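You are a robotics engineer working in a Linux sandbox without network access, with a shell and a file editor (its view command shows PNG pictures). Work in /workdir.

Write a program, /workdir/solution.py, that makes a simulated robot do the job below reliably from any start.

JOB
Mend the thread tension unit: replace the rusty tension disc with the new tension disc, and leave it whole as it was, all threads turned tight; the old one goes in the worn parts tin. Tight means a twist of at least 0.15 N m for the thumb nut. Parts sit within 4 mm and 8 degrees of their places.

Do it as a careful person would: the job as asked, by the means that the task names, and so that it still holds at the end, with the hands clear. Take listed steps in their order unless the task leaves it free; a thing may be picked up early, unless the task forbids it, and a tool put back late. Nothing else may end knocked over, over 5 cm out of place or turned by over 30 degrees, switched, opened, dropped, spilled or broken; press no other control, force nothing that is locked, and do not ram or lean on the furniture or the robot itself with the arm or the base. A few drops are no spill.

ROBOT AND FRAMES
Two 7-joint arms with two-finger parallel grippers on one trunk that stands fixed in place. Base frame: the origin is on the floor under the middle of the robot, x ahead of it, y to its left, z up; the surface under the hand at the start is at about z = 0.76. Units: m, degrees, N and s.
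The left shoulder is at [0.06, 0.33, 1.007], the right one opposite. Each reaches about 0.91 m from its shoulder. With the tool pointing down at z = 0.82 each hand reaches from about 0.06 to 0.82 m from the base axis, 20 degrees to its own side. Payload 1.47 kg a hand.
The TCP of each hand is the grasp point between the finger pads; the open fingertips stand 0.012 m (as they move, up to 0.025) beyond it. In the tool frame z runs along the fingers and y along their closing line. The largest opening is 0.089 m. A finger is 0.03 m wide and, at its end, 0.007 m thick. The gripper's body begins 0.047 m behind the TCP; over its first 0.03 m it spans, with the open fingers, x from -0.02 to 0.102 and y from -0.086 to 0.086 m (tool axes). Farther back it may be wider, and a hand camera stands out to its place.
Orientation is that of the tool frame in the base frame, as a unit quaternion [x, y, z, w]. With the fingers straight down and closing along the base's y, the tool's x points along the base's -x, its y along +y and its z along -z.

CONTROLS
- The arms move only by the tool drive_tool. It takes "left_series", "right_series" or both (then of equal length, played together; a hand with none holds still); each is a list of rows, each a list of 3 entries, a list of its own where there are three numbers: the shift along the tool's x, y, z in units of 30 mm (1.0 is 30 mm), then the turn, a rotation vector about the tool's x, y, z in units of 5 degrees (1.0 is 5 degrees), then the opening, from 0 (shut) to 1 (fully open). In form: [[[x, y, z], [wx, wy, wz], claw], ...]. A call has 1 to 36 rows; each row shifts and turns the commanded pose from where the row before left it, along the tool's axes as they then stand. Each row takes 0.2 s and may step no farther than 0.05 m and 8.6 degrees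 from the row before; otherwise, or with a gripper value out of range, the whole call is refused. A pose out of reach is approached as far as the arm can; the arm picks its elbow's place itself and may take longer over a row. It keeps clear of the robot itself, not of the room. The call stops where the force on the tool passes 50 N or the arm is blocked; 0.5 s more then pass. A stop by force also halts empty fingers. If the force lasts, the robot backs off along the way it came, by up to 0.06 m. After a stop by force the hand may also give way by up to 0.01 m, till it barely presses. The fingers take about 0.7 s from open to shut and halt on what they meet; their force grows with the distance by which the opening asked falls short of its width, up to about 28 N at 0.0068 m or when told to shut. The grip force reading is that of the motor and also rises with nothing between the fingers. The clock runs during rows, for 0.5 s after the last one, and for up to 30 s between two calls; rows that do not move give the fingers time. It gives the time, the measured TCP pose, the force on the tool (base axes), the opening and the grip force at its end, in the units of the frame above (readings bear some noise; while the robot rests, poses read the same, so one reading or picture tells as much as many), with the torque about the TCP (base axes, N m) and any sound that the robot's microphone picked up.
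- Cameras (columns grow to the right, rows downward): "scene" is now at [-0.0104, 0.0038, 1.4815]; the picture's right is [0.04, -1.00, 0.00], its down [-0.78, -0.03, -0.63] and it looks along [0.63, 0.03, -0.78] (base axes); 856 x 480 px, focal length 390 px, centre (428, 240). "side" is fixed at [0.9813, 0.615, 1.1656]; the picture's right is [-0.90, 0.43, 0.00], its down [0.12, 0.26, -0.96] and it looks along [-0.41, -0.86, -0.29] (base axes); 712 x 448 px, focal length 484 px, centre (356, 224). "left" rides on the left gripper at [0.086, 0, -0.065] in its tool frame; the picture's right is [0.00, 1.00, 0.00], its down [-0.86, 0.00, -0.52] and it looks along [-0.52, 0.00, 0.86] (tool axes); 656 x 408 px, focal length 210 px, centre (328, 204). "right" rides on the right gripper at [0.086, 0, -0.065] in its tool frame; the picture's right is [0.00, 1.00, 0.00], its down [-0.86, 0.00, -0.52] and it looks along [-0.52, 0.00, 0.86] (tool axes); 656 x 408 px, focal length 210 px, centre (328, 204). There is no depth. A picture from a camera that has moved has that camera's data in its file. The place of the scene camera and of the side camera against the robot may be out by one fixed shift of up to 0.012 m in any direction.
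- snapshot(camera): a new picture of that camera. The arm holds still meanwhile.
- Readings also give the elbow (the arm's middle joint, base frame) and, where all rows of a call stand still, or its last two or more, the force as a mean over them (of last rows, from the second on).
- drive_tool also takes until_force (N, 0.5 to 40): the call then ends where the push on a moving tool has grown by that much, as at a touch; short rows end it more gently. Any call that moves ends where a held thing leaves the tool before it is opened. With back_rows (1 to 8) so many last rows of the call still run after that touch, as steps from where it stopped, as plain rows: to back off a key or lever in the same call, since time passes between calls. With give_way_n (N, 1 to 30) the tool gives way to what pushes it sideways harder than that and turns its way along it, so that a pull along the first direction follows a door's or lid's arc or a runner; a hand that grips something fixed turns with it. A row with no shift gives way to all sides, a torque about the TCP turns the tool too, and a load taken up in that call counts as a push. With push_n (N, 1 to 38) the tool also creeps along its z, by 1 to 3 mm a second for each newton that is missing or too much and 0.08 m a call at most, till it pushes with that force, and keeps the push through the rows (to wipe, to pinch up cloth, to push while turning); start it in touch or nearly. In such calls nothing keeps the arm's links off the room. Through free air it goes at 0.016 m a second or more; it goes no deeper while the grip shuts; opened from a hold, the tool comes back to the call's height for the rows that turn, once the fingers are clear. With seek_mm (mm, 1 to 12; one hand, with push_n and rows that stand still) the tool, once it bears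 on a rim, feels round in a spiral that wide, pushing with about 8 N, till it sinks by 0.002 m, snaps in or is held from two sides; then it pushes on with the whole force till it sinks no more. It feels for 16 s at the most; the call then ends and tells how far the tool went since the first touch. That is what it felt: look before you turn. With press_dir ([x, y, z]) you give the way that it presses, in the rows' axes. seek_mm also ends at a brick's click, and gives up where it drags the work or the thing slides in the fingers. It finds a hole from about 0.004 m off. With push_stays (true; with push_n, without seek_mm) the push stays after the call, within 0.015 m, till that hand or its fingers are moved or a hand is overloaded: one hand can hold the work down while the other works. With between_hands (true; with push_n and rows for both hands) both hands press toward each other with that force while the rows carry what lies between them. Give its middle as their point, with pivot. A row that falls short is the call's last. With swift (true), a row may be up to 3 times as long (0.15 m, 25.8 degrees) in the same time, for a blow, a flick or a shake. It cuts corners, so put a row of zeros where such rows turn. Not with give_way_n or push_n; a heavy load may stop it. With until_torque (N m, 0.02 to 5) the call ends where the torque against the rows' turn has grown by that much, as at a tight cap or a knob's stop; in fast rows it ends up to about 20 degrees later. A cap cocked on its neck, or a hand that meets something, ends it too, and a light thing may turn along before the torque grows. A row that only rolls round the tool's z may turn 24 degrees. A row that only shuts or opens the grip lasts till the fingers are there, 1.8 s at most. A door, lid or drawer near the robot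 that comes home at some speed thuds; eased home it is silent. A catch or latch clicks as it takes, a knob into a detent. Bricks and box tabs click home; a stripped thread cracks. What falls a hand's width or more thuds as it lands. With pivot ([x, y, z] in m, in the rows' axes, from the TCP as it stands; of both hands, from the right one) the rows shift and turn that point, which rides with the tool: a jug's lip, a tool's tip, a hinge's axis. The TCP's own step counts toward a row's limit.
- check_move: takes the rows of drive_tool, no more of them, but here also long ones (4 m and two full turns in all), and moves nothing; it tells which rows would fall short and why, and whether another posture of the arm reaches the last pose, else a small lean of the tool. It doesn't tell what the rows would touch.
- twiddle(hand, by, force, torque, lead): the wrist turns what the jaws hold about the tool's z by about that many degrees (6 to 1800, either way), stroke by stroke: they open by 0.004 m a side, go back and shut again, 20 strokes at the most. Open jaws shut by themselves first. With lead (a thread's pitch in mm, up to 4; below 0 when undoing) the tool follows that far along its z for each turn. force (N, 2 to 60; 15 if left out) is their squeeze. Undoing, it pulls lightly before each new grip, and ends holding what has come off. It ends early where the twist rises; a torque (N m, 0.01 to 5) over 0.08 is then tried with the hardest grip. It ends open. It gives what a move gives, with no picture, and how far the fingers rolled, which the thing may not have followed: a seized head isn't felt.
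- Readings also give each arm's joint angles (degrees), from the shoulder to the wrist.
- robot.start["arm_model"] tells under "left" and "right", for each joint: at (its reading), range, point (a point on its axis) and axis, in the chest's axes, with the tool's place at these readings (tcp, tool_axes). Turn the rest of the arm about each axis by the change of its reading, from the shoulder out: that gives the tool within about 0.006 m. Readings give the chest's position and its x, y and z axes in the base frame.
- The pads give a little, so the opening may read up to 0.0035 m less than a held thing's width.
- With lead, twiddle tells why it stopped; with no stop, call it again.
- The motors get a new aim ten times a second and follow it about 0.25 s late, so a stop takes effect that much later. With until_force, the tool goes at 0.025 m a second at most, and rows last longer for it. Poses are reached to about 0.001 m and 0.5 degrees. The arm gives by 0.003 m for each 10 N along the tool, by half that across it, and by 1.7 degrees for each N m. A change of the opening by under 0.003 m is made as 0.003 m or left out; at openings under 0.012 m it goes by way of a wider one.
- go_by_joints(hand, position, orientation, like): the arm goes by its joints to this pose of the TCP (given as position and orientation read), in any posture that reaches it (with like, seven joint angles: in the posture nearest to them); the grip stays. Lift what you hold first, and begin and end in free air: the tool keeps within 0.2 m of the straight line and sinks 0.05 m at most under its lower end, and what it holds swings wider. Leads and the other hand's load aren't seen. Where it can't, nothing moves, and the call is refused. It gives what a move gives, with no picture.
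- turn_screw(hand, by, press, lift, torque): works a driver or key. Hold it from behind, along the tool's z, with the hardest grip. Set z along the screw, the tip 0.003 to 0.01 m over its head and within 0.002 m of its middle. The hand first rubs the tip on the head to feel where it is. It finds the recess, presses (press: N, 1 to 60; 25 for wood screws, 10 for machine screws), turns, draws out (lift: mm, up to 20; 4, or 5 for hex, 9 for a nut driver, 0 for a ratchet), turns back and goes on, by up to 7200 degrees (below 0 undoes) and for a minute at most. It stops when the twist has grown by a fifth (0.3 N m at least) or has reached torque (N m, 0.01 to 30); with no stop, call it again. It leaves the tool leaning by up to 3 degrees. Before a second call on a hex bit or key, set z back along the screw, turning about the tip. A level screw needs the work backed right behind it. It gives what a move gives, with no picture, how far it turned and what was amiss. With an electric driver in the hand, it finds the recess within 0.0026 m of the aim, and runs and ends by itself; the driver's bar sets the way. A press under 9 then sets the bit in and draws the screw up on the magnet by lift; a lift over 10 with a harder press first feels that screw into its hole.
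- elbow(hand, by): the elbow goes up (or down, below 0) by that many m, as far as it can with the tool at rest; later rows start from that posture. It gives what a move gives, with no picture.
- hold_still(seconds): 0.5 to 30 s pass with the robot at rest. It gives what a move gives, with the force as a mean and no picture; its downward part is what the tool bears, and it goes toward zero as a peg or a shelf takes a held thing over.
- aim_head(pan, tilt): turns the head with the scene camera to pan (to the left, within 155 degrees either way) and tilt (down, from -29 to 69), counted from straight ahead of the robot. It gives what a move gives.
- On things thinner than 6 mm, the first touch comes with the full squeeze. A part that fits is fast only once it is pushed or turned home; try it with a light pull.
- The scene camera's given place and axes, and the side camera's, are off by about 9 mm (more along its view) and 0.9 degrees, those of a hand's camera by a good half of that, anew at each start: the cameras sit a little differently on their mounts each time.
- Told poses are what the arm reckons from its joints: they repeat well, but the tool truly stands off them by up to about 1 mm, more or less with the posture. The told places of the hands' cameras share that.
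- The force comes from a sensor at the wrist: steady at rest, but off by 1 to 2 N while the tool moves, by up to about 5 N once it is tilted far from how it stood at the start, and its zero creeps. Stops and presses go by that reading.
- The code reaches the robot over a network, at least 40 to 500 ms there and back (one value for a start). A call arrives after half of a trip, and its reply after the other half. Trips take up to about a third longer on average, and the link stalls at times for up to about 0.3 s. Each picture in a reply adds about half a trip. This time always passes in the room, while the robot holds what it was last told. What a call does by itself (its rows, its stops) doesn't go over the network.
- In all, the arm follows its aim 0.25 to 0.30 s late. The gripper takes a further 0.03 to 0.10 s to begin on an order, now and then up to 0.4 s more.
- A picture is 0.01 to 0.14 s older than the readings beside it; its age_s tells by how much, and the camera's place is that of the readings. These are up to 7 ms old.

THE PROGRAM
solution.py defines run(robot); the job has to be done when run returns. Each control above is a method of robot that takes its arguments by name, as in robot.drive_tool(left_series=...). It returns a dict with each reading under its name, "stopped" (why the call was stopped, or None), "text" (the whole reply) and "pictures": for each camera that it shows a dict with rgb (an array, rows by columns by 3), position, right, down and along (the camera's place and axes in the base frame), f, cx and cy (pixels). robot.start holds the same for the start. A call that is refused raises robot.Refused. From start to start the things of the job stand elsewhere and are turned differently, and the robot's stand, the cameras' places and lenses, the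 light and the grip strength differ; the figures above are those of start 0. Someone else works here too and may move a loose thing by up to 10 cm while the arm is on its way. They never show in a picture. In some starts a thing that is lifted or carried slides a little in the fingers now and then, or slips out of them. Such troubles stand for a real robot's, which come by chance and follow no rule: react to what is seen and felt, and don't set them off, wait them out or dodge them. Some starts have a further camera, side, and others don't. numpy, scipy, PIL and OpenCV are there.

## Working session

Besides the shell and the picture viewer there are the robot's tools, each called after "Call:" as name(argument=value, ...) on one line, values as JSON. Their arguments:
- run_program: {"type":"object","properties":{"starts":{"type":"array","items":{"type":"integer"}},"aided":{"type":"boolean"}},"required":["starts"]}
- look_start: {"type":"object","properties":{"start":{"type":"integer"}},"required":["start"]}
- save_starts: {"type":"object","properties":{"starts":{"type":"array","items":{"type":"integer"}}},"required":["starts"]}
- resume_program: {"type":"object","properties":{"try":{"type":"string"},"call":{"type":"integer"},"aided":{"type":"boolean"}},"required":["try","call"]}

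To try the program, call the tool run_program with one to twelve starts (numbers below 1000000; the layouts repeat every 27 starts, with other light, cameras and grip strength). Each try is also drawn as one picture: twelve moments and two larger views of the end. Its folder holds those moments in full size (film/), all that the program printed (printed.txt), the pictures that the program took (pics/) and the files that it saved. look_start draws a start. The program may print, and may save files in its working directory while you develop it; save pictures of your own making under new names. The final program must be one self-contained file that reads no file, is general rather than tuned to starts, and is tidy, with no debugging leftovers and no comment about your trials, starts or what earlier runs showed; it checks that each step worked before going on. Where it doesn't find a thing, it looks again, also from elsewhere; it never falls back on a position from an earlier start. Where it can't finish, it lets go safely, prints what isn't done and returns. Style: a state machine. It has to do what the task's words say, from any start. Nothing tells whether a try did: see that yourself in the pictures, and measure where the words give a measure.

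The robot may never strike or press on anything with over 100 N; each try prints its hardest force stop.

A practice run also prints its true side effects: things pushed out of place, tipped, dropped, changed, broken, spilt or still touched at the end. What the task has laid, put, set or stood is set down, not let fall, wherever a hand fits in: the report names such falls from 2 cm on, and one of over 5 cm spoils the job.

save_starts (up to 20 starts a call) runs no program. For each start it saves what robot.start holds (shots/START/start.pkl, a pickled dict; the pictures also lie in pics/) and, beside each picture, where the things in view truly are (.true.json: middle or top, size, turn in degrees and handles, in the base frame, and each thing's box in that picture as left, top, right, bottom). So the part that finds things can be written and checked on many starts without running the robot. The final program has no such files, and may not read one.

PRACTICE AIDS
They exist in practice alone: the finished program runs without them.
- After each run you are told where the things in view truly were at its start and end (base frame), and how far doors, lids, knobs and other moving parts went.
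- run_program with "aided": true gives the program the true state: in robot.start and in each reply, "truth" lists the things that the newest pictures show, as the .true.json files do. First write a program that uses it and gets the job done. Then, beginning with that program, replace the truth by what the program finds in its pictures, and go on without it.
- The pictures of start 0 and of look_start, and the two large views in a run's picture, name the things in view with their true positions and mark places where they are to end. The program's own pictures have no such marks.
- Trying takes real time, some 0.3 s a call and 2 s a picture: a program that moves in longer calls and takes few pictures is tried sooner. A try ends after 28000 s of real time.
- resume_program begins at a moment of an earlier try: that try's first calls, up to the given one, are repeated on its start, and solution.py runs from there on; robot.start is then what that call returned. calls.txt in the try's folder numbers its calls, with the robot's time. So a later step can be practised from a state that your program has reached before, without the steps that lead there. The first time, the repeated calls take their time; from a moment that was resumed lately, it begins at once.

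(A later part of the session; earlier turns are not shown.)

```bash
cd /workdir && cat src/vision.py
```

```text
# ---------------------------------------------------------------- vision

SECTORS = np.array([np.cos(np.arange(6) * np.pi / 3), np.sin(np.arange(6) * np.pi / 3)])


def unit(vectors):
    return vectors / np.maximum(np.linalg.norm(vectors, axis=-1, keepdims=True), 1e-12)


def spacing(first, second):
    """The distance between points as seen from above."""
    return np.linalg.norm(np.asarray(first)[..., :2] - np.asarray(second)[..., :2], axis=-1)


def ramp(value, low, high):
    return np.clip((value - low) / (high - low), 0, 1)


def told_axes(picture):
    return np.array([picture[axis] for axis in ('right', 'down', 'along')])


class View:
    """A picture prepared for measuring; mount is the camera's shift and turn off its told place."""

    def __init__(self, picture, mount=np.zeros(6), fingertips=None):
        self.picture = picture
        self.remount(mount)
        rgb = cv2.GaussianBlur(picture['rgb'].astype(np.float32), (0, 0), 0.7) + 6
        rows, columns = rgb.shape[:2]
        middle = rgb[rows // 4:-rows // 3, columns // 3:-columns // 3].reshape(-1, 3)
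        brightness = middle.sum(axis=1)
        rgb /= np.median(middle[brightness >= np.median(brightness)], axis=0)
        channels = cv2.transform(np.sqrt(rgb), np.array([[1, 1, 1], [5, -5, 0], [0, 5, -5]]) / 3)
        self.slope = [cv2.Sobel(channels, -1, *order, scale=0.25) for order in ((1, 0), (0, 1))]
        self.tone = np.log(rgb)
        self.shade = self.tone.mean(axis=2)
        smooth = cv2.GaussianBlur(self.shade, (0, 0), 0.7)
        self.relief = np.hypot(*np.gradient(smooth))
        self.calm = ramp(self.relief, 0.04, 0.02).astype(np.float32)
        self.clear = np.pad(np.ones((rows - 4, columns - 4), np.float32), 2)
        if fingertips is not None:
            for tip in self.project(fingertips):
                top = max(int(tip[:, 1].min()) - 4, 0)
                if tip[:, 0].mean() < self.project(fingertips)[..., 0].mean():
                    self.clear[top:, :max(int(tip[:, 0].max()) + 4, 0)] = 0
                else:
                    self.clear[top:, max(int(tip[:, 0].min()) - 3, 0):] = 0
        self._colours = {}

    def remount(self, mount):
        told = told_axes(self.picture)
        self.eye = self.picture['position'] + mount[:3] @ told
        self.axes = Rotation.from_rotvec(mount[3:]).apply(np.eye(3)) @ told

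    def project(self, points):
        local = (points - self.eye) @ self.axes.T
        centre = np.array([self.picture['cx'], self.picture['cy']]) - 0.5
        return centre + self.picture['f'] * local[..., :2] / np.maximum(local[..., 2:], 1e-3)

    @staticmethod
    def sample(image, pixels):
        flat = np.resize(pixels.astype(np.float32), (pixels.size // 2000 + 1, 1000, 2))
        values = cv2.remap(image, flat, None, cv2.INTER_LINEAR).reshape(-1, *image.shape[2:])
        return values[:pixels.size // 2].reshape(pixels.shape[:-1] + image.shape[2:])

    def expect_edges(self, points):
        """Edges within the hull of these points belong to a known thing, and count little as clutter."""
        known = np.zeros(self.calm.shape, np.float32)
        cv2.fillConvexPoly(known, cv2.convexHull(self.project(points).round().astype(np.int32)), 0.8)
        self.calm = np.maximum(self.calm, cv2.dilate(known, np.ones((9, 9))))

    def colour(self, name):
        """How much each pixel looks like this material, from 0 to 1."""
        if name not in self._colours:
            red, green, red_spread, green_spread = HUES[name]
            hue = -np.diff(self.tone, axis=2)
            match = np.exp(-0.25 * (((hue[..., 0] - red) / red_spread) ** 2
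                                    + ((hue[..., 1] - green) / green_spread) ** 2) ** 2)
            if name == 'steel':
                match *= np.maximum(ramp(cv2.GaussianBlur(self.relief, (0, 0), 1.5), 0.012, 0.025),
                                    ramp(np.abs(self.shade), 0.25, 0.45))
            elif name == 'coil':
                grain = np.abs(cv2.Laplacian(cv2.GaussianBlur(self.shade, (0, 0), 0.7), -1))
                match *= ramp(cv2.GaussianBlur(grain, (0, 0), 1.5), 0.012, 0.025)
            elif name == 'red':
                match *= ramp(hue[..., 0], 0.15, 0.3)
            elif name == 'table':
                match *= self.calm * ramp(self.shade, -0.7, -0.5)
            elif name in ('black', 'blue'):
                match *= ramp(self.shade, -0.3, -0.5)
            self._colours[name] = (match * self.clear).astype(np.float32)
        return self._colours[name]

    def trace(self, points, tangents):
        """Pixels and normals of a line in space."""
        pixels = self.project(points)
        along = unit(self.project(points + 1e-4 * tangents) - pixels)
        return pixels, along[..., ::-1] * [1, -1]

    def contrast(self, pixels, directions):
        across, down = (self.sample(slope, pixels) for slope in self.slope)
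        step = across * directions[..., :1] + down * directions[..., 1:]
        return np.linalg.norm(step, axis=-1)

    def share(self, values, pixels):
        """The mean of the values at those pixels that the fingers leave in sight."""
        seen = self.sample(self.clear, pixels)
        return (values * seen).sum(axis=-1) / np.maximum(seen.sum(axis=-1), 0.45 * seen.shape[-1])

    def support(self, points, tangents, inside):
        """How much of an outline round this inner point lies on sharp edges, and the pixels outside it."""
        pixels, normals = self.trace(points, tangents)
        normals *= np.sign(np.sum((pixels - self.project(inside)[..., None, :]) * normals, -1, keepdims=True))
        across = self.contrast(pixels, normals)
        rivals = np.maximum(self.contrast(pixels, normals[..., ::-1] * [1, -1]),
                            self.contrast(pixels + 3 * normals, normals))
        edge = ramp(across - rivals, 0.004, 0.022)[..., None]
        facing = np.maximum(normals @ SECTORS, 0) ** 4 * self.sample(self.clear, pixels)[..., None]
        sectors = ((edge * facing).sum(axis=-2) + 0.3) / (facing.sum(axis=-2) + 0.6)
        return np.exp(np.log(sectors).mean(axis=-1)), pixels + 6 * normals

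    def edges(self, points, tangents, reach):
        """The strongest edge within so many pixels of each outline point, with its weight."""
        pixels, normals = self.trace(points, tangents)
        steps = np.linspace(-reach, reach, 25)
        probes = pixels[:, None] + steps[:, None] * normals[:, None]
        profile = self.contrast(probes, normals[:, None])
        best = np.argmax(profile * np.exp(-0.5 * (steps / reach) ** 2), axis=1)
        index = np.arange(len(pixels))
        near = np.exp(-0.5 * (steps - steps[best, None]) ** 2)
        peak = near * np.maximum(profile - 0.7 * profile[index, best, None], 0) + 1e-9 * near
        offset = peak @ steps / peak.sum(axis=1)
        weight = ramp(profile[index, best], 0.006, 0.03) * (np.abs(best - 12) < 12)
        weight *= self.sample(self.clear, probes).min(axis=1)
        return pixels + offset[:, None] * normals, normals, weight


def part_outline(part, centres, axis, eye):
    """Points and tangents on the silhouette of a round part, as seen from the eye."""
    centres = np.asarray(centres)[..., None, :]
    rise = (eye - centres) @ axis
    toward = eye - centres - rise[..., None] * axis
    slant = np.linalg.norm(toward, axis=-1) / np.maximum(np.abs(rise), 1e-6)
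    toward = unit(toward)
    aside = np.cross(axis, toward)
    angle = np.linspace(0, 2 * np.pi, 36, endpoint=False) + np.pi / 36
    sides = int((part.rim[1] - part.rim[0]) / 0.0025)
    level = np.concatenate([-np.sign(np.cos(angle)), np.tile(np.linspace(-1, 1, sides + 2)[1:-1], 2)])
    level = np.sign(rise) * level
    angle = np.concatenate([angle, np.repeat([np.pi / 2, -np.pi / 2], sides)])
    ahead, across = part.diameter / 2 * np.cos(angle), part.diameter / 2 * np.sin(angle)
    height = (sum(part.rim) + level * (part.rim[1] - part.rim[0])) / 2
    if part.hub:
        depth = np.sqrt(np.maximum(part.hub ** 2 / 4 - across ** 2, 0))
        stands_out = (level == -1) & (depth > 0) & (depth + part.rim[0] * slant > np.abs(ahead))
        ahead, height = np.where(stands_out, np.sign(ahead) * depth, ahead), height * ~stands_out
    ahead, across = ahead[..., None], across[:, None]
    points = centres + ahead * toward + across * aside + (height[..., None] - part.height / 2) * axis
    tangents = unit(ahead * aside - across * toward)
    tangents[..., 36:, :] = axis
    return points, tangents


def box_outline(box, pose, eye):
    """Points and tangents on the silhouette of a box at (x, y, z of its foot, yaw in radians)."""
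    first = np.array([np.cos(pose[3]), np.sin(pose[3]), 0])
    second = np.cross(UP, first)
    share = np.linspace(-0.4, 0.4, 14)[:, None]
    points, tangents = [], []
    for out, depth, along, span in ((first, box.length, second, box.width),
                                    (second, box.width, first, box.length)):
        for side in (out, -out):
            middle = pose[:3] + depth / 2 * side
            points.append(middle + share * span * along + box.rim[int((eye - middle) @ side < 0)] * UP)
            tangents.append(np.tile(along, (len(share), 1)))
    return np.concatenate(points), np.concatenate(tangents)


def corners(pose, half_length, half_width):
    """The four corners of a level rectangle round a pose."""
    local = list(product((-half_length, half_length), (-half_width, half_width), [0]))
    return pose[:3] + Rotation.from_rotvec(pose[3] * UP).apply(local)


def box_gap(box, pose, points):
    """How far points lie outside the box as seen from above; below 0 inside it."""
    local = np.abs((points - pose[:3]) @ Rotation.from_rotvec(pose[3] * UP).as_matrix())
    return np.maximum(local[..., 0] - box.length / 2, local[..., 1] - box.width / 2)


def fit_outlines(outlines, start, spread, reaches=(4, 2.5, 1.5, 1.5)):
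    """Adjusts values, known to about spread, till outlines(values) lie on the pictures' edges.

    outlines gives a list of (view, points, tangents).
    """
    start, spread = np.asarray(start, float), np.asarray(spread, float)
    change = np.zeros(len(start))
    for reach in reaches:
        found = [view.edges(points, tangents, reach)
                 for view, points, tangents in outlines(start + change * spread)]

        def errors(trial):
            misses = [weight * np.sum((view.project(points) - pixels) * normals, axis=1)
                      for (view, points, _), (pixels, normals, weight)
                      in zip(outlines(start + trial * spread), found)]
            return np.concatenate(misses + [0.5 * trial])

        change = least_squares(errors, change, loss='soft_l1', f_scale=0.15 * reach, max_nfev=8).x
    return start + change * spread


def part_score(view, part, centres, axis=UP):
    """How well the picture shows the part at each of these places, from 0 to 1."""
    points, tangents = part_outline(part, centres, axis, view.eye)
    support, outer = view.support(points, tangents, centres)
    spokes = points[..., ::2, :] - np.asarray(centres)[..., None, :]
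    inner = view.project(np.concatenate([points[..., ::2, :] - share * spokes for share in (0.25, 0.6)], -2))
    colour = view.share(view.sample(view.colour(part.colour), inner), inner)
    calm = view.share(view.sample(view.calm, outer), outer)
    lighter = np.percentile(view.sample(view.shade, inner), 70, -1) - np.median(view.sample(view.shade, outer), -1)
    dark = ramp(lighter, -0.3, -0.6)
    tone = {'black': dark, 'steel': 1 - dark, 'coil': 1 - dark}.get(part.colour, 1)
    return np.sqrt(support * colour) * (0.4 + 0.6 * calm) * (0.5 + 0.5 * tone)


def part_candidates(view, part, around, radius, axis=UP):
    """Places of the part's middle on the level of around, best first, with their scores."""
    step = max(0.0012, np.linalg.norm(around - view.eye) / view.picture['f'])
    grid = level_grid(around, radius, step).reshape(-1, 3)
    size = int(0.7 * part.diameter / step) | 1
    grid = grid[view.sample(cv2.blur(view.colour(part.colour), (size, size)), view.project(grid)) > 0.35]
    scores = np.concatenate([[]] + [part_score(view, part, grid[first:first + 4000], axis)
                                    for first in range(0, len(grid), 4000)])
    found = []
    while len(grid) and len(found) < 4:
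        found.append((scores.max(), grid[scores.argmax()]))
        apart = np.linalg.norm(grid - found[-1][1], axis=1) > part.diameter / 2
        grid, scores = grid[apart], scores[apart]
    return found


def level_grid(around, radius, step):
    ticks = np.arange(-int(radius / step), int(radius / step) + 1) * step
    return around + np.stack(np.meshgrid(ticks, ticks, [0.0], indexing='ij'), -1)[:, :, 0]


def box_score(view, box, pose):
    """How well the picture shows the box at this pose; a hollow one is dark along its walls."""
    points, tangents = box_outline(box, pose, view.eye)
    centre = pose[:3] + box.rim[1] * UP
    inner = view.project(centre + 0.75 * (points - centre) * [1, 1, 0])
    colour = view.share(view.sample(view.colour(box.colour), inner), inner)
    walls = view.project(pose[:3] + 0.6 * box.rim[1] * UP + 0.95 * (points - centre) * [1, 1, 0])
    dark = ramp(np.percentile(view.sample(view.shade, walls), 25), -0.55, -0.9) if box.hollow else 1
    return np.sqrt(view.support(points, tangents, centre)[0] * colour) * dark


def fit_box(view, box, pose, reaches):
    return fit_outlines(lambda trial: [(view, *box_outline(box, trial, view.eye))],
                        pose, [0.005, 0.005, 1e-6, 0.1], reaches)


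def settle_box(view, box, pose):
    """The pose close to this one whose outline lies on the sharpest edges, and not on lettering."""
    def sharpness(trial):
        pixels, normals = view.trace(*box_outline(box, trial, view.eye))
        return view.share(view.contrast(pixels, normals), pixels)

    starts = [pose] + [pose + [*shift, 0, 0] for shift in 0.003 * SECTORS.T]
    return max((fit_box(view, box, start, (2.5, 1.5, 1.5)) for start in starts), key=sharpness)


def find_box(view, box, around, radius):
    """The best pose of a box standing on the level of around, and its score."""
    step = 0.003
    grid = level_grid(around, radius + 0.05, step)
    colour = view.sample(view.colour(box.colour), view.project(grid + box.rim[1] * UP))
    patch = level_grid(0, 0.075, step)
    matches = []
    for yaw in np.radians(np.arange(0, 180, 10)):
        outside = box_gap(box, np.array([0, 0, 0, yaw]), patch)
        inner, band = outside < 0, (outside > 0.004) & (outside < 0.016)
        matches.append(cv2.filter2D(colour, -1, inner / inner.sum() - band / band.sum()))
    match = np.max(matches, axis=0) * (np.linalg.norm(grid - around, axis=-1) < radius)
    best = (None, 0.0)
    for _ in range(4):
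        peak = np.unravel_index(match.argmax(), match.shape)
        if match[peak] < 0.25:
            break
        yaw = np.radians(10 * np.argmax([each[peak] for each in matches]))
        pixels = 0.008 * view.picture['f'] / np.linalg.norm(grid[peak] - view.eye)
        for turn in (0, np.pi / 2):
            pose = fit_box(view, box, np.append(grid[peak], yaw + turn), np.geomspace(max(pixels, 2), 1.5, 4))
            pose = settle_box(view, box, pose)
            best = max(best, (pose, box_score(view, box, pose)), key=lambda each: each[1])
        match[np.linalg.norm(grid - grid[peak], axis=-1) < 0.06] = 0
    return best


def fit_part(view, part, centre):
    """The place of an upright part close to centre, on the same level, and its score."""
    centre = fit_outlines(lambda trial: [(view, *part_outline(part, trial, UP, view.eye))],
                          centre, [0.003, 0.003, 1e-6], (3, 2, 1.5))
    return centre, part_score(view, part, centre)


def end_evidence(view, part, centre, axis):
    """From -1 to 1: whether the end that faces the camera looks like the other end, or as it should."""
    sight = unit(view.eye - centre)
    slant = sight @ axis
    facing, toward = np.sign(slant) * axis, unit(sight - slant * axis)
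    spokes = Rotation.from_rotvec(np.outer(np.linspace(-50, 50, 7), facing), degrees=True).apply(toward)
    sharpness = []
    for radius, height in part.ends:
        arc = centre + (height - part.height / 2) * facing + radius * spokes
        pixels, normals = view.trace(arc, np.cross(facing, spokes))
        edge = view.contrast(pixels, normals) - view.contrast(pixels, normals[..., ::-1] * [1, -1])
        sharpness.append(max(view.share(edge, pixels), 0))
    top, underside = sharpness
    return np.sign(slant) * ramp(abs(slant), 0.2, 0.5) * (top - underside) / (top + underside + 0.02)


def joint_score(views, part, centres, axis):
    """How well three pictures show the part; the worst counts least, as it may be hidden there."""
    return [0.2, 0.4, 0.4] @ np.sort([part_score(view, part, centres, axis) for view in views], axis=0)


def rest_height(part, axis):
    """How high the middle of a part is over what it rests on."""
    return part.diameter / 2 * np.hypot(*axis[:2]) + part.height / 2 * abs(axis[2])


def locate_part(views, part, floor, step):
    """The score, middle and axis of a part that stands, lies or leans on one of the floor's points.

    The axes that are tried lie step degrees apart; a leaning part has to show it clearly.
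    """
    size = int(0.5 * part.diameter * views[0].picture['f'] / (views[0].eye[2] - TABLE)) | 1
    colours = [cv2.blur(view.colour(part.colour), (size, size)) for view in views]
    axes = [Rotation.from_euler('yz', angles, degrees=True).apply(UP).round(9)
            for angles in [(0, 0), *product(range(90, 15, -step), range(0, 360, step))]]
    best = (0.0, None, None)
    for axis in axes if len(floor) else []:
        centres = floor + rest_height(part, axis) * UP
        match = np.median([view.sample(colour, view.project(centres))
                           for view, colour in zip(views, colours)], axis=0)
        centres = centres[match > max(0.35, np.sort(match)[-2000:][0] - 1e-6)]
        if len(centres):
            scores = joint_score(views, part, centres, axis) * (0.92 if 0 < axis[2] < 1 else 1)
            best = max(best, (scores.max(), centres[scores.argmax()], axis), key=lambda each: each[0])
    return best


def calibrate(views, poses, level):
    """The block's pose and the camera's mount, from views of the whole unit from all round."""
    told = np.array([told_axes(view.picture) for view in views])
    across = np.cross(UP, told[:, 0])
    system = np.concatenate([np.column_stack([np.eye(2), -right[:2], -ahead[:2]])
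                             for right, ahead in zip(told[:, 0], across)])
    x, y, right, ahead = np.linalg.lstsq(system, np.ravel([pose[:2] for pose in poses]), rcond=None)[0]
    shift = told[0] @ (right * told[0, 0] + ahead * across[0])

    def outlines(values):
        lines = []
        for view in views:
            view.remount(values[4:])
            nut = values[:3] + (NUT.seat + NUT.height / 2) * UP
            lines += [(view, *box_outline(BLOCK, values[:4], view.eye)),
                      (view, *part_outline(NUT, nut, UP, view.eye))]
        return lines

    values = fit_outlines(outlines, [x, y, level, poses[0][3], *shift, 0, 0, 0],
                          [0.005, 0.005, 1e-6, 0.1, 0.005, 0.005, 0.008, 0.01, 0.01, 0.01],
                          (10, 7, 5, 3, 2, 1.5, 1.5))
    outlines(values)
    return values[:4], values[4:]


class TableMap:
    """The table as the head camera sees it: how far each point is from any thing (room), from the
    table's edge (margin) and from things so big that they may be tall (berth)."""

    STEP = 0.003

    def __init__(self, view, around):
        self.grid = level_grid(around, 0.5, self.STEP)
        pixels = view.project(self.grid)
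        plain = ndimage.binary_opening(view.sample(view.colour('table'), pixels) > 0.5, iterations=2)
        labels = ndimage.label(plain)[0]
        close = np.linalg.norm(self.grid - around, axis=-1) < 0.1
        free = labels == np.bincount(labels[close & plain], minlength=1).argmax()
        self.room = self.distances(np.pad(free, 1))[1:-1, 1:-1]
        top = np.zeros(free.shape, np.uint8)
        cv2.fillConvexPoly(top, cv2.convexHull(cv2.findNonZero(free.astype(np.uint8))), 1)
        self.margin = self.distances(np.pad(top, 1))[1:-1, 1:-1]
        core = (self.distances(~free) > 0.065) & (np.cumsum(free, axis=0) > 0.05 / self.STEP)
        self.berth = self.distances(~core) - 0.065

    def distances(self, mask):
        return ndimage.distance_transform_edt(mask) * self.STEP

    def at(self, layer, points):
        cells = (np.asarray(points)[..., :2] - self.grid[0, 0, :2]) / self.STEP
        return View.sample(layer.astype(np.float32), cells[..., ::-1])

    def block_off(self, point, radius):
        self.room = np.minimum(self.room, np.maximum(spacing(self.grid, point) - radius, 0))
```

```bash
cd /workdir && cat src/arm.py
```

```text
# ---------------------------------------------------------------- arm

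def tool_rotation(yaw, pitch=0.0):
    """Fingers down; at yaw 0 the camera is on the robot's side; pitch leans them away from it."""
    return (Rotation.from_euler('z', yaw, degrees=True) * Rotation.from_quat([0, 1, 0, 0])
            * Rotation.from_euler('y', -pitch, degrees=True))


def tip_length(width):
    """How far the fingertips stand beyond the TCP at this opening."""
    return np.sqrt(0.055 ** 2 - ((width - 0.018) / 2) ** 2) - 0.0297


def hand_outline(opening):
    """Points, in the tool frame, on the fingers and on the body: the camera's housing and the wrist."""
    sections = ((0.011, 0, 0.024), (0.011, 0.007, 0.024), (0.015, 0.015, 0.004), (0.015, 0.03, -0.02),
                (0.02, 0.042, -0.047))
    fingers = [[x, side * (opening / 2 + y), z] for half, y, z in sections
               for side in (1, -1) for x in (-half, 0, half)]
    housing = [[x, y, -0.047] for x in (0.05, 0.075, 0.102) for y in (-0.025, 0, 0.025)]
    wrist = [[-0.045, y, z] for y in (-0.04, 0, 0.04) for z in (-0.09, -0.13, -0.17, -0.21)]
    return np.array(fingers), np.array(housing + wrist)


def wrap(angle):
    return (angle + 180.0) % 360.0 - 180.0


class Arm:
    """Moves one hand to absolute poses by keeping track of its commanded pose."""

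    def __init__(self, robot, side):
        self.robot, self.side = robot, side
        self.sign = 1 if side == 'left' else -1
        start = robot.start
        self.shoulder = np.add(start['chest position'], start['arm_model'][side]['point'][0])
        self.reply = start
        self.opening = OPEN
        self.pos, self.rot = self.measured()
        self.yaw = 0.0
        picture = start['pictures'][side]
        self.seen_tcp = told_axes(picture) @ (self.pos - picture['position'])

    def reading(self, name):
        return self.reply[f'{self.side}_{name}']

    def measured(self):
        return np.array(self.reading('position')), Rotation.from_quat(self.reading('orientation'))

    @property
    def width(self):
        return self.reading('gripper_width')

    @property
    def force(self):
        return np.array(self.reading('ft_force'))

    @property
    def wrist(self):
        return self.reading('joint angles')[6]

    @property
    def pitch(self):
        return -np.degrees(np.arcsin(self.rot.apply([1, 0, 0])[2]))

    def tcp_in(self, picture):
        """Where the TCP was as this hand's camera took the picture."""
        return picture['position'] + self.seen_tcp @ told_axes(picture)

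    def fingertips(self):
        """The two inner corners of each fingertip."""
        pos, rot = self.measured()
        return np.array([[pos + rot.apply([x, side * self.width / 2, tip_length(self.width)])
                          for x in (-0.009, 0.009)] for side in (1, -1)])

    def bearing(self, point):
        return np.degrees(np.arctan2(point[1] - self.shoulder[1], point[0] - self.shoulder[0]))

    def wrist_at(self, point, yaw):
        """The last joint's angle to be expected at this place and yaw."""
        return self.wrist + self.sign * (yaw - self.yaw - self.bearing(point) + self.bearing(self.pos))

    def yaw_for(self, point, wrist):
        """The yaw at which the last joint stands at this angle."""
        return self.yaw + self.sign * (wrist - self.wrist_at(point, self.yaw))

    def reach_margin(self, point, axis=-UP):
        """How far inside its reach the arm is with the TCP at this point and the fingers along axis."""
        span = np.asarray(point) - 0.247 * axis - self.shoulder
        along = span @ axis
        stretch = np.hypot(along, np.linalg.norm(span - along * axis) - 0.076)
        return min(0.649 - stretch, stretch - 0.2)

    def row(self, shift=(0, 0, 0), turn=(0, 0, 0)):
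        return [[float(s) / 0.03 for s in shift], [float(t) / 5 for t in turn],
                float(np.clip(self.opening / OPEN, 0, 1))]

    def roll_rows(self, angle, step=23.9):
        """Rows that turn the hand about its own axis, anticlockwise as seen from behind it."""
        count = int(np.ceil(abs(angle) / step))
        return [self.row(turn=(0, 0, -angle / max(count, 1)))] * count

    def drive(self, rows, **options):
        """Plays rows; returns why they were stopped, or None."""
        for first in range(0, len(rows), 36):
            batch = rows[first:first + 36]
            self._take(self.robot.drive_tool(**{self.side + '_series': batch}, **options), batch, options)
            if self.reply['stopped']:
                return self.reply['stopped']
        return None

    def twist(self, angle, torque):
        """Turns what is between the fingers clockwise with the hardest grip; tells whether the
        torque was reached, and how far the fingers rolled."""
        reply = self.robot.twiddle(hand=self.side, by=angle, force=60, torque=torque, lead=1000 * THREAD_PITCH)
        self._take(reply, [], {})
        self.pos, self.rot = self.measured()
        self.opening = self.width
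        return 'torque asked' in (reply['stopped'] or ''), abs(reply['fingers rolled'])

    def raise_elbow(self):
        """Goes high over the table and takes the posture that leaves the shoulder most room to turn."""
        self.move(np.append(self.pos[:2], self.shoulder[2] + 0.07), pitch=0)
        ready = self.shoulder + [0.49, 0, 0.07]
        self.move(ready, self.yaw_for(ready, np.clip(self.wrist, -120, 120)), 0)
        with suppress(self.robot.Refused):
            self._take(self.robot.go_by_joints(hand=self.side, position=ready.tolist(),
                                               orientation=self.rot.as_quat().tolist(),
                                               like=[0, 13, 0, 100, 0, 70, self.wrist]), [], {})

    def _take(self, reply, rows, options):
        wrist, bearing = self.wrist, self.bearing(self.pos)
        self.reply = reply
        self._follow(rows, options)
        rough = self.yaw + self.sign * (self.wrist - wrist) + self.bearing(self.pos) - bearing
        closing = self.rot.apply([0, 1, 0])
        self.yaw = rough + wrap(np.degrees(np.arctan2(-closing[0], closing[1])) - rough)

    def _follow(self, rows, options):
        origin = self.pos
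        for shift, turn, _ in rows:
            self.pos = self.pos + self.rot.apply(np.multiply(shift, 0.03))
            self.rot = self.rot * Rotation.from_rotvec(np.multiply(turn, 5.0), degrees=True)
        pos, rot = self.measured()
        stopped = self.reply['stopped'] or ''
        line = self.pos - origin
        if "row's line" in stopped and np.linalg.norm(line) > 1e-4:
            self.pos = origin + line * ((pos - origin) @ line) / (line @ line)
        elif 'measured one' in stopped or 'push_n' in options:
            self.pos = pos - COMPLIANCE * self.force * (not stopped)
        free = np.linalg.norm(self.force) < 1.5
        if np.linalg.norm(pos - self.pos) > (0.002 if free else 0.008):
            self.pos = pos
        elif free:
            self.pos = self.pos + 0.15 * (pos - self.pos)
        error = (self.rot.inv() * rot).as_rotvec()
        gain = 1.0 if np.linalg.norm(error) > np.radians(1.5) or 'measured one' in stopped else 0.15 * free
        self.rot = self.rot * Rotation.from_rotvec(gain * error)

    def move(self, target, yaw=None, pitch=None, step=0.04, **options):
        """Goes straight to a pose; a long turn is partly made on the spot first."""
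        target = np.asarray(target, float)
        yaw = self.yaw if yaw is None else yaw
        pitch = self.pitch if pitch is None else pitch
        count = int(max(1, np.ceil(np.linalg.norm(target - self.pos) / step),
                        np.ceil(abs(pitch - self.pitch) / 5)))
        rows, rot, yaw0, pitch0 = [], self.rot, self.yaw, self.pitch
        spare = abs(yaw - yaw0) - (7.5 if abs(pitch - pitch0) < 2 else 6.0) * count
        if spare > 0 and abs(pitch0) < 2:
            spare *= np.sign(yaw - yaw0)
            rows = self.roll_rows(spare)
            rot, yaw0 = rot * Rotation.from_euler('z', -spare, degrees=True), yaw0 + spare
        elif spare > 0:
            count = int(np.ceil(abs(yaw - yaw0) / 6))
        for share in np.arange(1, count + 1) / count:
            goal = tool_rotation(yaw0 + share * (yaw - yaw0), pitch0 + share * (pitch - pitch0))
            rows.append(self.row(rot.inv().apply((target - self.pos) / count),
                                 (rot.inv() * goal).as_rotvec(degrees=True)))
            rot = goal
        return self.drive(rows, **options)

    def lift(self, height, step=0.02, **options):
        """Goes straight up or down to this height of the TCP."""
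        count = int(max(1, np.ceil(abs(height - self.pos[2]) / step)))
        shift = self.rot.inv().apply([0, 0, (height - self.pos[2]) / count])
        return self.drive([self.row(shift)] * count, **options)

    def feel_to(self, target, force=2.5):
        """Creeps toward the target till something bears the hand; gives the way that is left."""
        left = np.linalg.norm(target - self.pos)
        while left > 0.0015:
            count = int(np.ceil(left / 0.004))
            step = self.row(self.rot.inv().apply((target - self.pos) / count))
            stopped = self.drive([step] * count, until_force=force)
            before, left = left, np.linalg.norm(target - self.pos)
            if not stopped or 'force' not in stopped or before - left < 0.0015 or left < 0.0095:
                break
        return left

    def feel_down(self, height, force=2.5):
        return self.feel_to(np.append(self.pos[:2], height), force)

    def set_opening(self, opening):
        self.opening = opening
        self.drive([self.row()])

    def rest(self, seconds):
        self.reply = self.robot.hold_still(seconds=seconds)
```

```bash
cd /workdir && sed -n 1,400p src/job.py
```

```text
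# ---------------------------------------------------------------- job

class State(Enum):
    SURVEY = auto()
    MEASURE = auto()
    CHOOSE = auto()
    UNSCREW = auto()
    TAKE_OFF = auto()
    PUT_ASIDE = auto()
    DISCARD = auto()
    PICK = auto()
    PROBE = auto()
    SEARCH = auto()
    GRASP = auto()
    FIT = auto()
    SCREW_DOWN = auto()
    TIGHTEN = auto()
    INSPECT = auto()
    RECOVER = auto()
    DONE = auto()


class Setback(Exception):
    """A step has failed, but the job can go on."""


class GiveUp(Exception):
    """The job can't be finished."""


class Job:
    """The state machine: each state is the method of its name and returns the next state."""

    def __init__(self, robot):
        self.robot = robot
        self.arms = [Arm(robot, side) for side in ('left', 'right')]
        self.arm = self.map = self.overview = self.nut_top = None
        self.mount = np.zeros(6)
        self.level = TABLE
        self.boxes = {}
        self.places = {}
        self.stack = [OLD, CUP, SPRING, NUT]
        self.held = self.wanted = None
        self.top_rise = 0.0
        self.axis = UP
        self.grip, self.failed_grips = None, []
        self.tilt = self.grip_pitch = 0.0
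        self.fit_tries = 0
        self.discarded = self.tight = False

    def work(self):
        state = State.SURVEY
        for _ in range(MOST_STEPS):
            try:
                state = getattr(self, state.name.lower())()
            except (Setback, self.robot.Refused) as setback:
                print(f'{state.name}: {setback}')
                state = State.RECOVER
            if state is State.DONE:
                return
        raise GiveUp('too many steps have failed')

    @property
    def due(self):
        """The part, off the stud, that has to go to its place next."""
        if self.discarded:
            return [*MENDED, None][len(self.stack)]
        return None if self.stack else OLD

    # ------------------------------------------------------------ states

    def survey(self):
        """Finds the things roughly, and chooses the arm that reaches them best."""
        self.park(self.arms)
        for view in self.head_views():
            block, score = find_box(view, BLOCK, np.array([0.6, 0.0, self.level]), 0.4)
            if score > 0.6:
                break
        else:
            raise GiveUp('the tension unit is nowhere to be seen')
        self.overview = (view, block)
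        self.boxes = {BLOCK: block}
        tin, score = find_box(view, TIN, block[:3], 0.45)
        if score > 0.4:
            self.boxes[TIN] = tin
        discs = part_candidates(view, NEW, block[:3] + NEW.height / 2 * UP, 0.35)
        discs.sort(key=lambda disc: 0.4 * spacing(disc[1], block) - disc[0])
        self.places = {NEW: centre for score, centre in discs[:1] if score > 0.5}

        def strain(arm):
            margins = [arm.reach_margin(self.above(point))
                       for point in [*self.boxes.values(), *self.places.values()]]
            lacking = np.maximum(0.02 - np.array(margins), 0)
            return 9 * lacking[0] + lacking.sum() - 0.01 * margins[0]

        self.arm = min(self.arms, key=strain)
        return State.MEASURE

    def measure(self):
        """Calibrates the hand camera on the unit, feels the unit's height and maps the table."""
        arm, (overview, rough) = self.arm, self.overview
        back = unit((arm.shoulder - self.stud) * [1, 1, 0])
        arm.opening = 0.05
        arm.raise_elbow()
        self.go(self.above(self.stud + 0.06 * back, 0.22), arm.yaw_for(self.stud, EASY_WRIST), 0)
        views = [self.look()]
        poses = [self.see_box(views[0], BLOCK, self.stud, least=0.3)]
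        for wrist in (EASY_WRIST, -25, 60, 145):
            if poses[-1] is None:
                raise Setback('the tension unit is not where it was seen')
            self.go(self.above(poses[0], 0.13), arm.yaw_for(poses[0], wrist), 0)
            views.append(self.look())
            poses.append(self.see_box(views[-1], BLOCK, self.stud, least=0.25))
        if poses[-1] is None:
            raise Setback('the tension unit is not where it was seen')
        self.boxes[BLOCK], mount = calibrate(views, poses, self.level)
        if min(box_score(view, BLOCK, self.boxes[BLOCK]) for view in views[1:]) < 0.5:
            raise Setback('the views of the tension unit do not agree')
        self.nut_top = self.feel_top()
        self.level = self.nut_top - NUT.seat - NUT.height
        self.boxes[BLOCK], self.mount = calibrate(views, poses, self.level)
        shift = self.stud - rough[:3]
        overview.eye = overview.eye + shift
        self.map = TableMap(overview, self.stud)
        self.places = {part: centre + shift for part, centre in self.places.items()}
        if TIN in self.boxes:
            self.boxes[TIN][:3] += shift
        return State.CHOOSE

    def choose(self):
        """Decides on the next step from what is on the stud and in the hand."""
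        self.wanted = None
        self.lift_clear()
        if abs(self.arm.reading('joint angles')[0]) > 165:
            self.arm.raise_elbow()
            self.check_grip()
        if self.held:
            if self.held is self.due is OLD and not self.tilt:
                return State.DISCARD
            return State.FIT if self.held is self.due and self.fit_tries else State.PUT_ASIDE
        if self.due:
            self.wanted = self.due
            return State.PICK
        if not self.discarded:
            return State.UNSCREW if self.stack[-1] is NUT else State.TAKE_OFF
        return State.INSPECT if self.tight else State.SCREW_DOWN

    def unscrew(self):
        self.tight = False
        self.reach_nut(-STROKE / 2)
        for _ in range(14):
            self.regrip_nut(-STROKE / 2)
            self.arm.drive(self.arm.roll_rows(STROKE))
            self.top_rise = min(self.top_rise + THREAD_PITCH * STROKE / 360, THREAD_LENGTH)
            if self.top_rise > 0.7 * THREAD_LENGTH and self.comes_away():
                self.take(self.stack.pop())
                self.lift_clear()
                return State.CHOOSE
        raise Setback('the thumb nut does not come off')

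    def take_off(self):
        """Lifts the topmost part off the stud."""
        arm, part = self.arm, self.stack[-1]
        arm.opening = part.diameter + 0.012
        self.hover_over_stud(EASY_WRIST)
        self.descend(self.above(self.stud, self.grip_height(part, part.seat + self.top_rise)))
        arm.set_opening(part.squeeze)
        self.take(self.stack.pop())
        if part is CUP and self.stack == [OLD]:
            self.shed_old_disc()
        self.lift_clear()
        return State.CHOOSE

    def put_aside(self):
        """Stands the held part on a bare spot of the table; one that was lying is tipped upright."""
        part = self.held
        pitch = max(self.grip_pitch - max(self.tilt - 12, 0), LOWEST_PITCH)
        for _ in range(6):
            spot = self.free_spot()
            grip = self.best_grip(part, spot + part.clearance * UP, [pitch])
            self.hover(Grip(grip.point, grip.yaw, 0) if self.tilt else grip)
            view = self.look()
            pixels = view.project(level_grid(spot, 0.03, 0.002).reshape(-1, 3))
            if view.share(view.sample(view.colour('table'), pixels), pixels) > 0.9:
                break
            self.map.block_off(spot, 0.02)
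        else:
            raise Setback('there is no bare spot on the table')
        if self.tilt:
            self.go(self.arm.pos, pitch=pitch)
        if self.set_down(grip.point) > 0.006 and not self.tilt:
            self.map.block_off(spot, 0.02)
            raise Setback(f'something is under the {part.name}')
        self.places[part] = spot + part.height / 2 * UP
        self.held = None
        self.let_go(part)
        self.wanted = part
        return State.SEARCH if self.tilt else State.CHOOSE

    def discard(self):
        """Sets the rusty disc down in the tin."""
        arm = self.arm
        for _ in range(4):
            tin = self.boxes.pop(TIN) if TIN in self.boxes else self.search_box(TIN, self.stud)
            tips = self.above(tin, TIN.floor + OLD.clearance)
            grip = self.best_grip(OLD, tips, yaws=np.degrees(tin[3]) + np.r_[70:111:10, 250:291:10])
            self.hover(grip)
            seen = self.see_box(self.look(), TIN, tin)
            self.boxes[TIN] = self.search_box(TIN, tin) if seen is None else seen
            if seen is not None and spacing(seen, tin) < 0.02 and abs(np.sin(seen[3] - tin[3])) < 0.3:
                break
        else:
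            raise Setback('the tin does not stay in its place')
        if self.set_down(grip.point + (seen - tin)[:3] * [1, 1, 0]) > 0.012:
            raise Setback('the rusty disc does not get down into the tin')
        self.held, self.wanted = None, OLD
        self.let_go(OLD, 0.007)
        self.discarded = self.sees_old_disc_in_tin(self.look())
        self.places[OLD] = seen[:3]
        return State.CHOOSE if self.discarded else State.SEARCH

    def pick(self):
        """Goes over the wanted part and makes sure that it stands where it is known to be."""
        part = self.wanted
        if part not in self.places:
            return State.SEARCH
        place = self.places[part]
        self.arm.opening = part.diameter + FINGER_GAP
        self.grip = self.best_grip(part, place + (part.clearance - part.height / 2) * UP, sidesteps=(0, 0.006, -0.006))
        self.hover(self.grip)
        view = self.look()
        found = [fit_part(view, part, centre) for _, centre in part_candidates(view, part, place, 0.02)[:2]]
        centre, score = max(found, key=lambda each: each[1], default=(place, 0))
        log('   pick', part.name, centre, score)
        if score < (0.55 if spacing(centre, place) < 0.002 else 0.68):
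            return State.SEARCH
        self.grip.point += centre - place
        self.places[part], self.axis = centre, UP
        return State.GRASP

    def probe(self):
        """Feels whether the wanted part is on the stud, and how far above its seat."""
        part = self.wanted
        self.hover_over_stud(self.arm.wrist)
        rise = self.feel_top() - self.level - part.seat - part.height
        log('   rise', part.name, rise)
        if rise < -0.2 * part.height:
            return State.SEARCH
        self.stack.append(part)
        self.wanted, self.top_rise = None, rise if rise > 0.002 else 0.0
        perched = rise > (0.8 * THREAD_LENGTH if part is NUT else 0.002)
        return State.TAKE_OFF if perched else State.CHOOSE

    def search(self):
        """Looks for the wanted part from several places, and makes out how it stands or lies."""
        part = self.wanted
        self.arm.opening = OPEN
        ruled_out = []
        for station in self.stations(self.places.pop(part, self.stud)):
            views = self.views_from(station, 0.19)
            if part is OLD and any(self.sees_old_disc_in_tin(view) for view in views):
                self.discarded = True
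                return State.CHOOSE
            for _ in range(3):
                score, rough, _ = locate_part(views, part, self.floor(station, 0.2, 0.002, ruled_out), 30)
                log('   rough', part.name, score, rough)
                if score < 0.45:
                    break
                close = self.views_from(self.open_spot(rough), CARRY)
                score, centre, axis = locate_part(close, part, self.floor(rough, 0.02, 0.001), 18)
                log('   close', part.name, score, centre, axis)
                if score > 0.55:
                    if part.ends and axis[2] in (0, 1):
                        evidence = sum(end_evidence(view, part, centre, axis) for view in close)
                        axis = -axis if evidence < -0.2 else axis
                        log('   ends', evidence)
                    self.places[part], self.axis = centre, axis
                    self.grip = self.plan_grasp()
                    can_stay = axis[2] == 1 and spacing(centre, self.stud) > 0.08 and part is not self.due
                    return State.CHOOSE if can_stay else State.GRASP
                ruled_out.append(rough)
        if part is not OLD:
            raise GiveUp(f'the {part.name} is nowhere to be seen')
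        print('Not done: the rusty disc is lost, and was not seen in the tin.')
        self.discarded = True
        return State.CHOOSE

    def grasp(self):
        """Takes the wanted part in the grip planned for it."""
        arm, part, grip = self.arm, self.wanted, self.grip
        arm.opening = part.diameter + FINGER_GAP
        if spacing(arm.pos, self.hover_point(grip)) > 0.025 or abs(arm.yaw - grip.yaw) > 5:
            self.hover(grip)
        self.failed_grips.append(grip)
        self.go(grip.point + 0.035 * UP, grip.yaw, grip.pitch)
        self.descend(grip.point)
        arm.set_opening(part.squeeze)
        self.take(part, np.degrees(np.arccos(self.axis[2])))
        self.failed_grips.clear()
        self.lift_clear()
        return State.CHOOSE

    def fit(self):
        """Lowers the held part over the stud onto its seat; gives the nut its first turn."""
        arm, part = self.arm, self.held
        seated = self.grip_height(part, part.seat + THREAD_LENGTH * (part is NUT))
        self.fit_tries -= 1
        view = self.hover_over_stud(150 * arm.sign if part is NUT else EASY_WRIST)
        offset = self.held_offset(view)
        self.go(self.above(self.stud - offset, self.grip_height(part, STUD_TOP + 0.007)))
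        if not self.thread_on(self.level + seated):
            raise Setback(f'the {part.name} does not go over the stud')
        if part is NUT:
            arm.drive(arm.roll_rows(-290), push_n=4, pivot=arm.rot.inv().apply(offset).tolist())
            self.check_grip()
            if self.comes_away():
                raise Setback('the thumb nut has not caught its thread')
            self.top_rise = self.rise_in_grip(NUT)
        self.stack.append(part)
        self.held = None
        self.let_go(part)
        return State.CHOOSE

    def screw_down(self):
        self.reach_nut(STROKE / 2)
        for _ in range(14):
            self.regrip_nut(STROKE / 2)
            step = 23.9 if self.top_rise > 0.002 else 12
            if 'torque' in (self.arm.drive(self.arm.roll_rows(-STROKE, step), until_torque=0.1) or ''):
                return State.TIGHTEN
            self.top_rise = max(self.top_rise - THREAD_PITCH * STROKE / 360, 0)
        raise Setback('the thumb nut does not come to its seat')

    def tighten(self):
        self.regrip_nut(0)
        for _ in range(6):
            reached, rolled = self.arm.twist(45, TWIST)
            if reached and rolled < 10:
                self.top_rise, self.tight = 0.0, True
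                self.let_go(NUT)
                return State.CHOOSE
        raise Setback('the thumb nut does not get tight')

    def inspect(self):
        """Checks that the unit is as tall as it was, and clears away."""
        self.hover_over_stud(self.arm.wrist)
        self.top_rise = self.feel_top() - self.nut_top
        if self.top_rise > 0.002:
            self.tight = False
            raise Setback('the thumb nut stands too high')
        self.withdraw()
        return State.DONE

    def recover(self):
        """Gets the hand clear, and goes after a part that may have left its place."""
        arm = self.arm
        if self.map is None:
            self.withdraw()
            return State.SURVEY
        arm.rest(0.5)
        if self.holds() and self.rise():
            return State.CHOOSE
        off_stud = spacing(arm.pos, self.stud)
        stuck = self.holds() and off_stud < 0.015
        part, self.held = self.held or self.wanted, None
        if stuck:
            self.stack.append(part)
            self.top_rise = self.rise_in_grip(part)
        elif not part and off_stud < 0.015 and self.stack:
            part = self.stack.pop()
        self.let_go(part)
        if stuck or not part:
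            return State.CHOOSE
        self.wanted, self.places[part] = part, arm.pos
        return State.PROBE if off_stud < 0.08 else State.SEARCH

    # ------------------------------------------------------------ places

    @property
    def stud(self):
        """The point of the table under the stud."""
        return self.boxes[BLOCK][:3]

    def above(self, point, height=CARRY):
        return np.array([point[0], point[1], self.level + height])

    @staticmethod
    def grip_height(part, underside=0.0):
        """The TCP's height over the table in an upright grip, with the part's underside this high."""
        return underside + part.clearance + tip_length(part.diameter)

    def rise_in_grip(self, part):
        """How far above its seat the hand holds the part."""
        return self.arm.measured()[0][2] - self.level - self.grip_height(part, part.seat)

    def plan_grasp(self):
        """The best grip on the wanted part; a lying one is held with its top to the camera's side."""
        part = self.wanted
```

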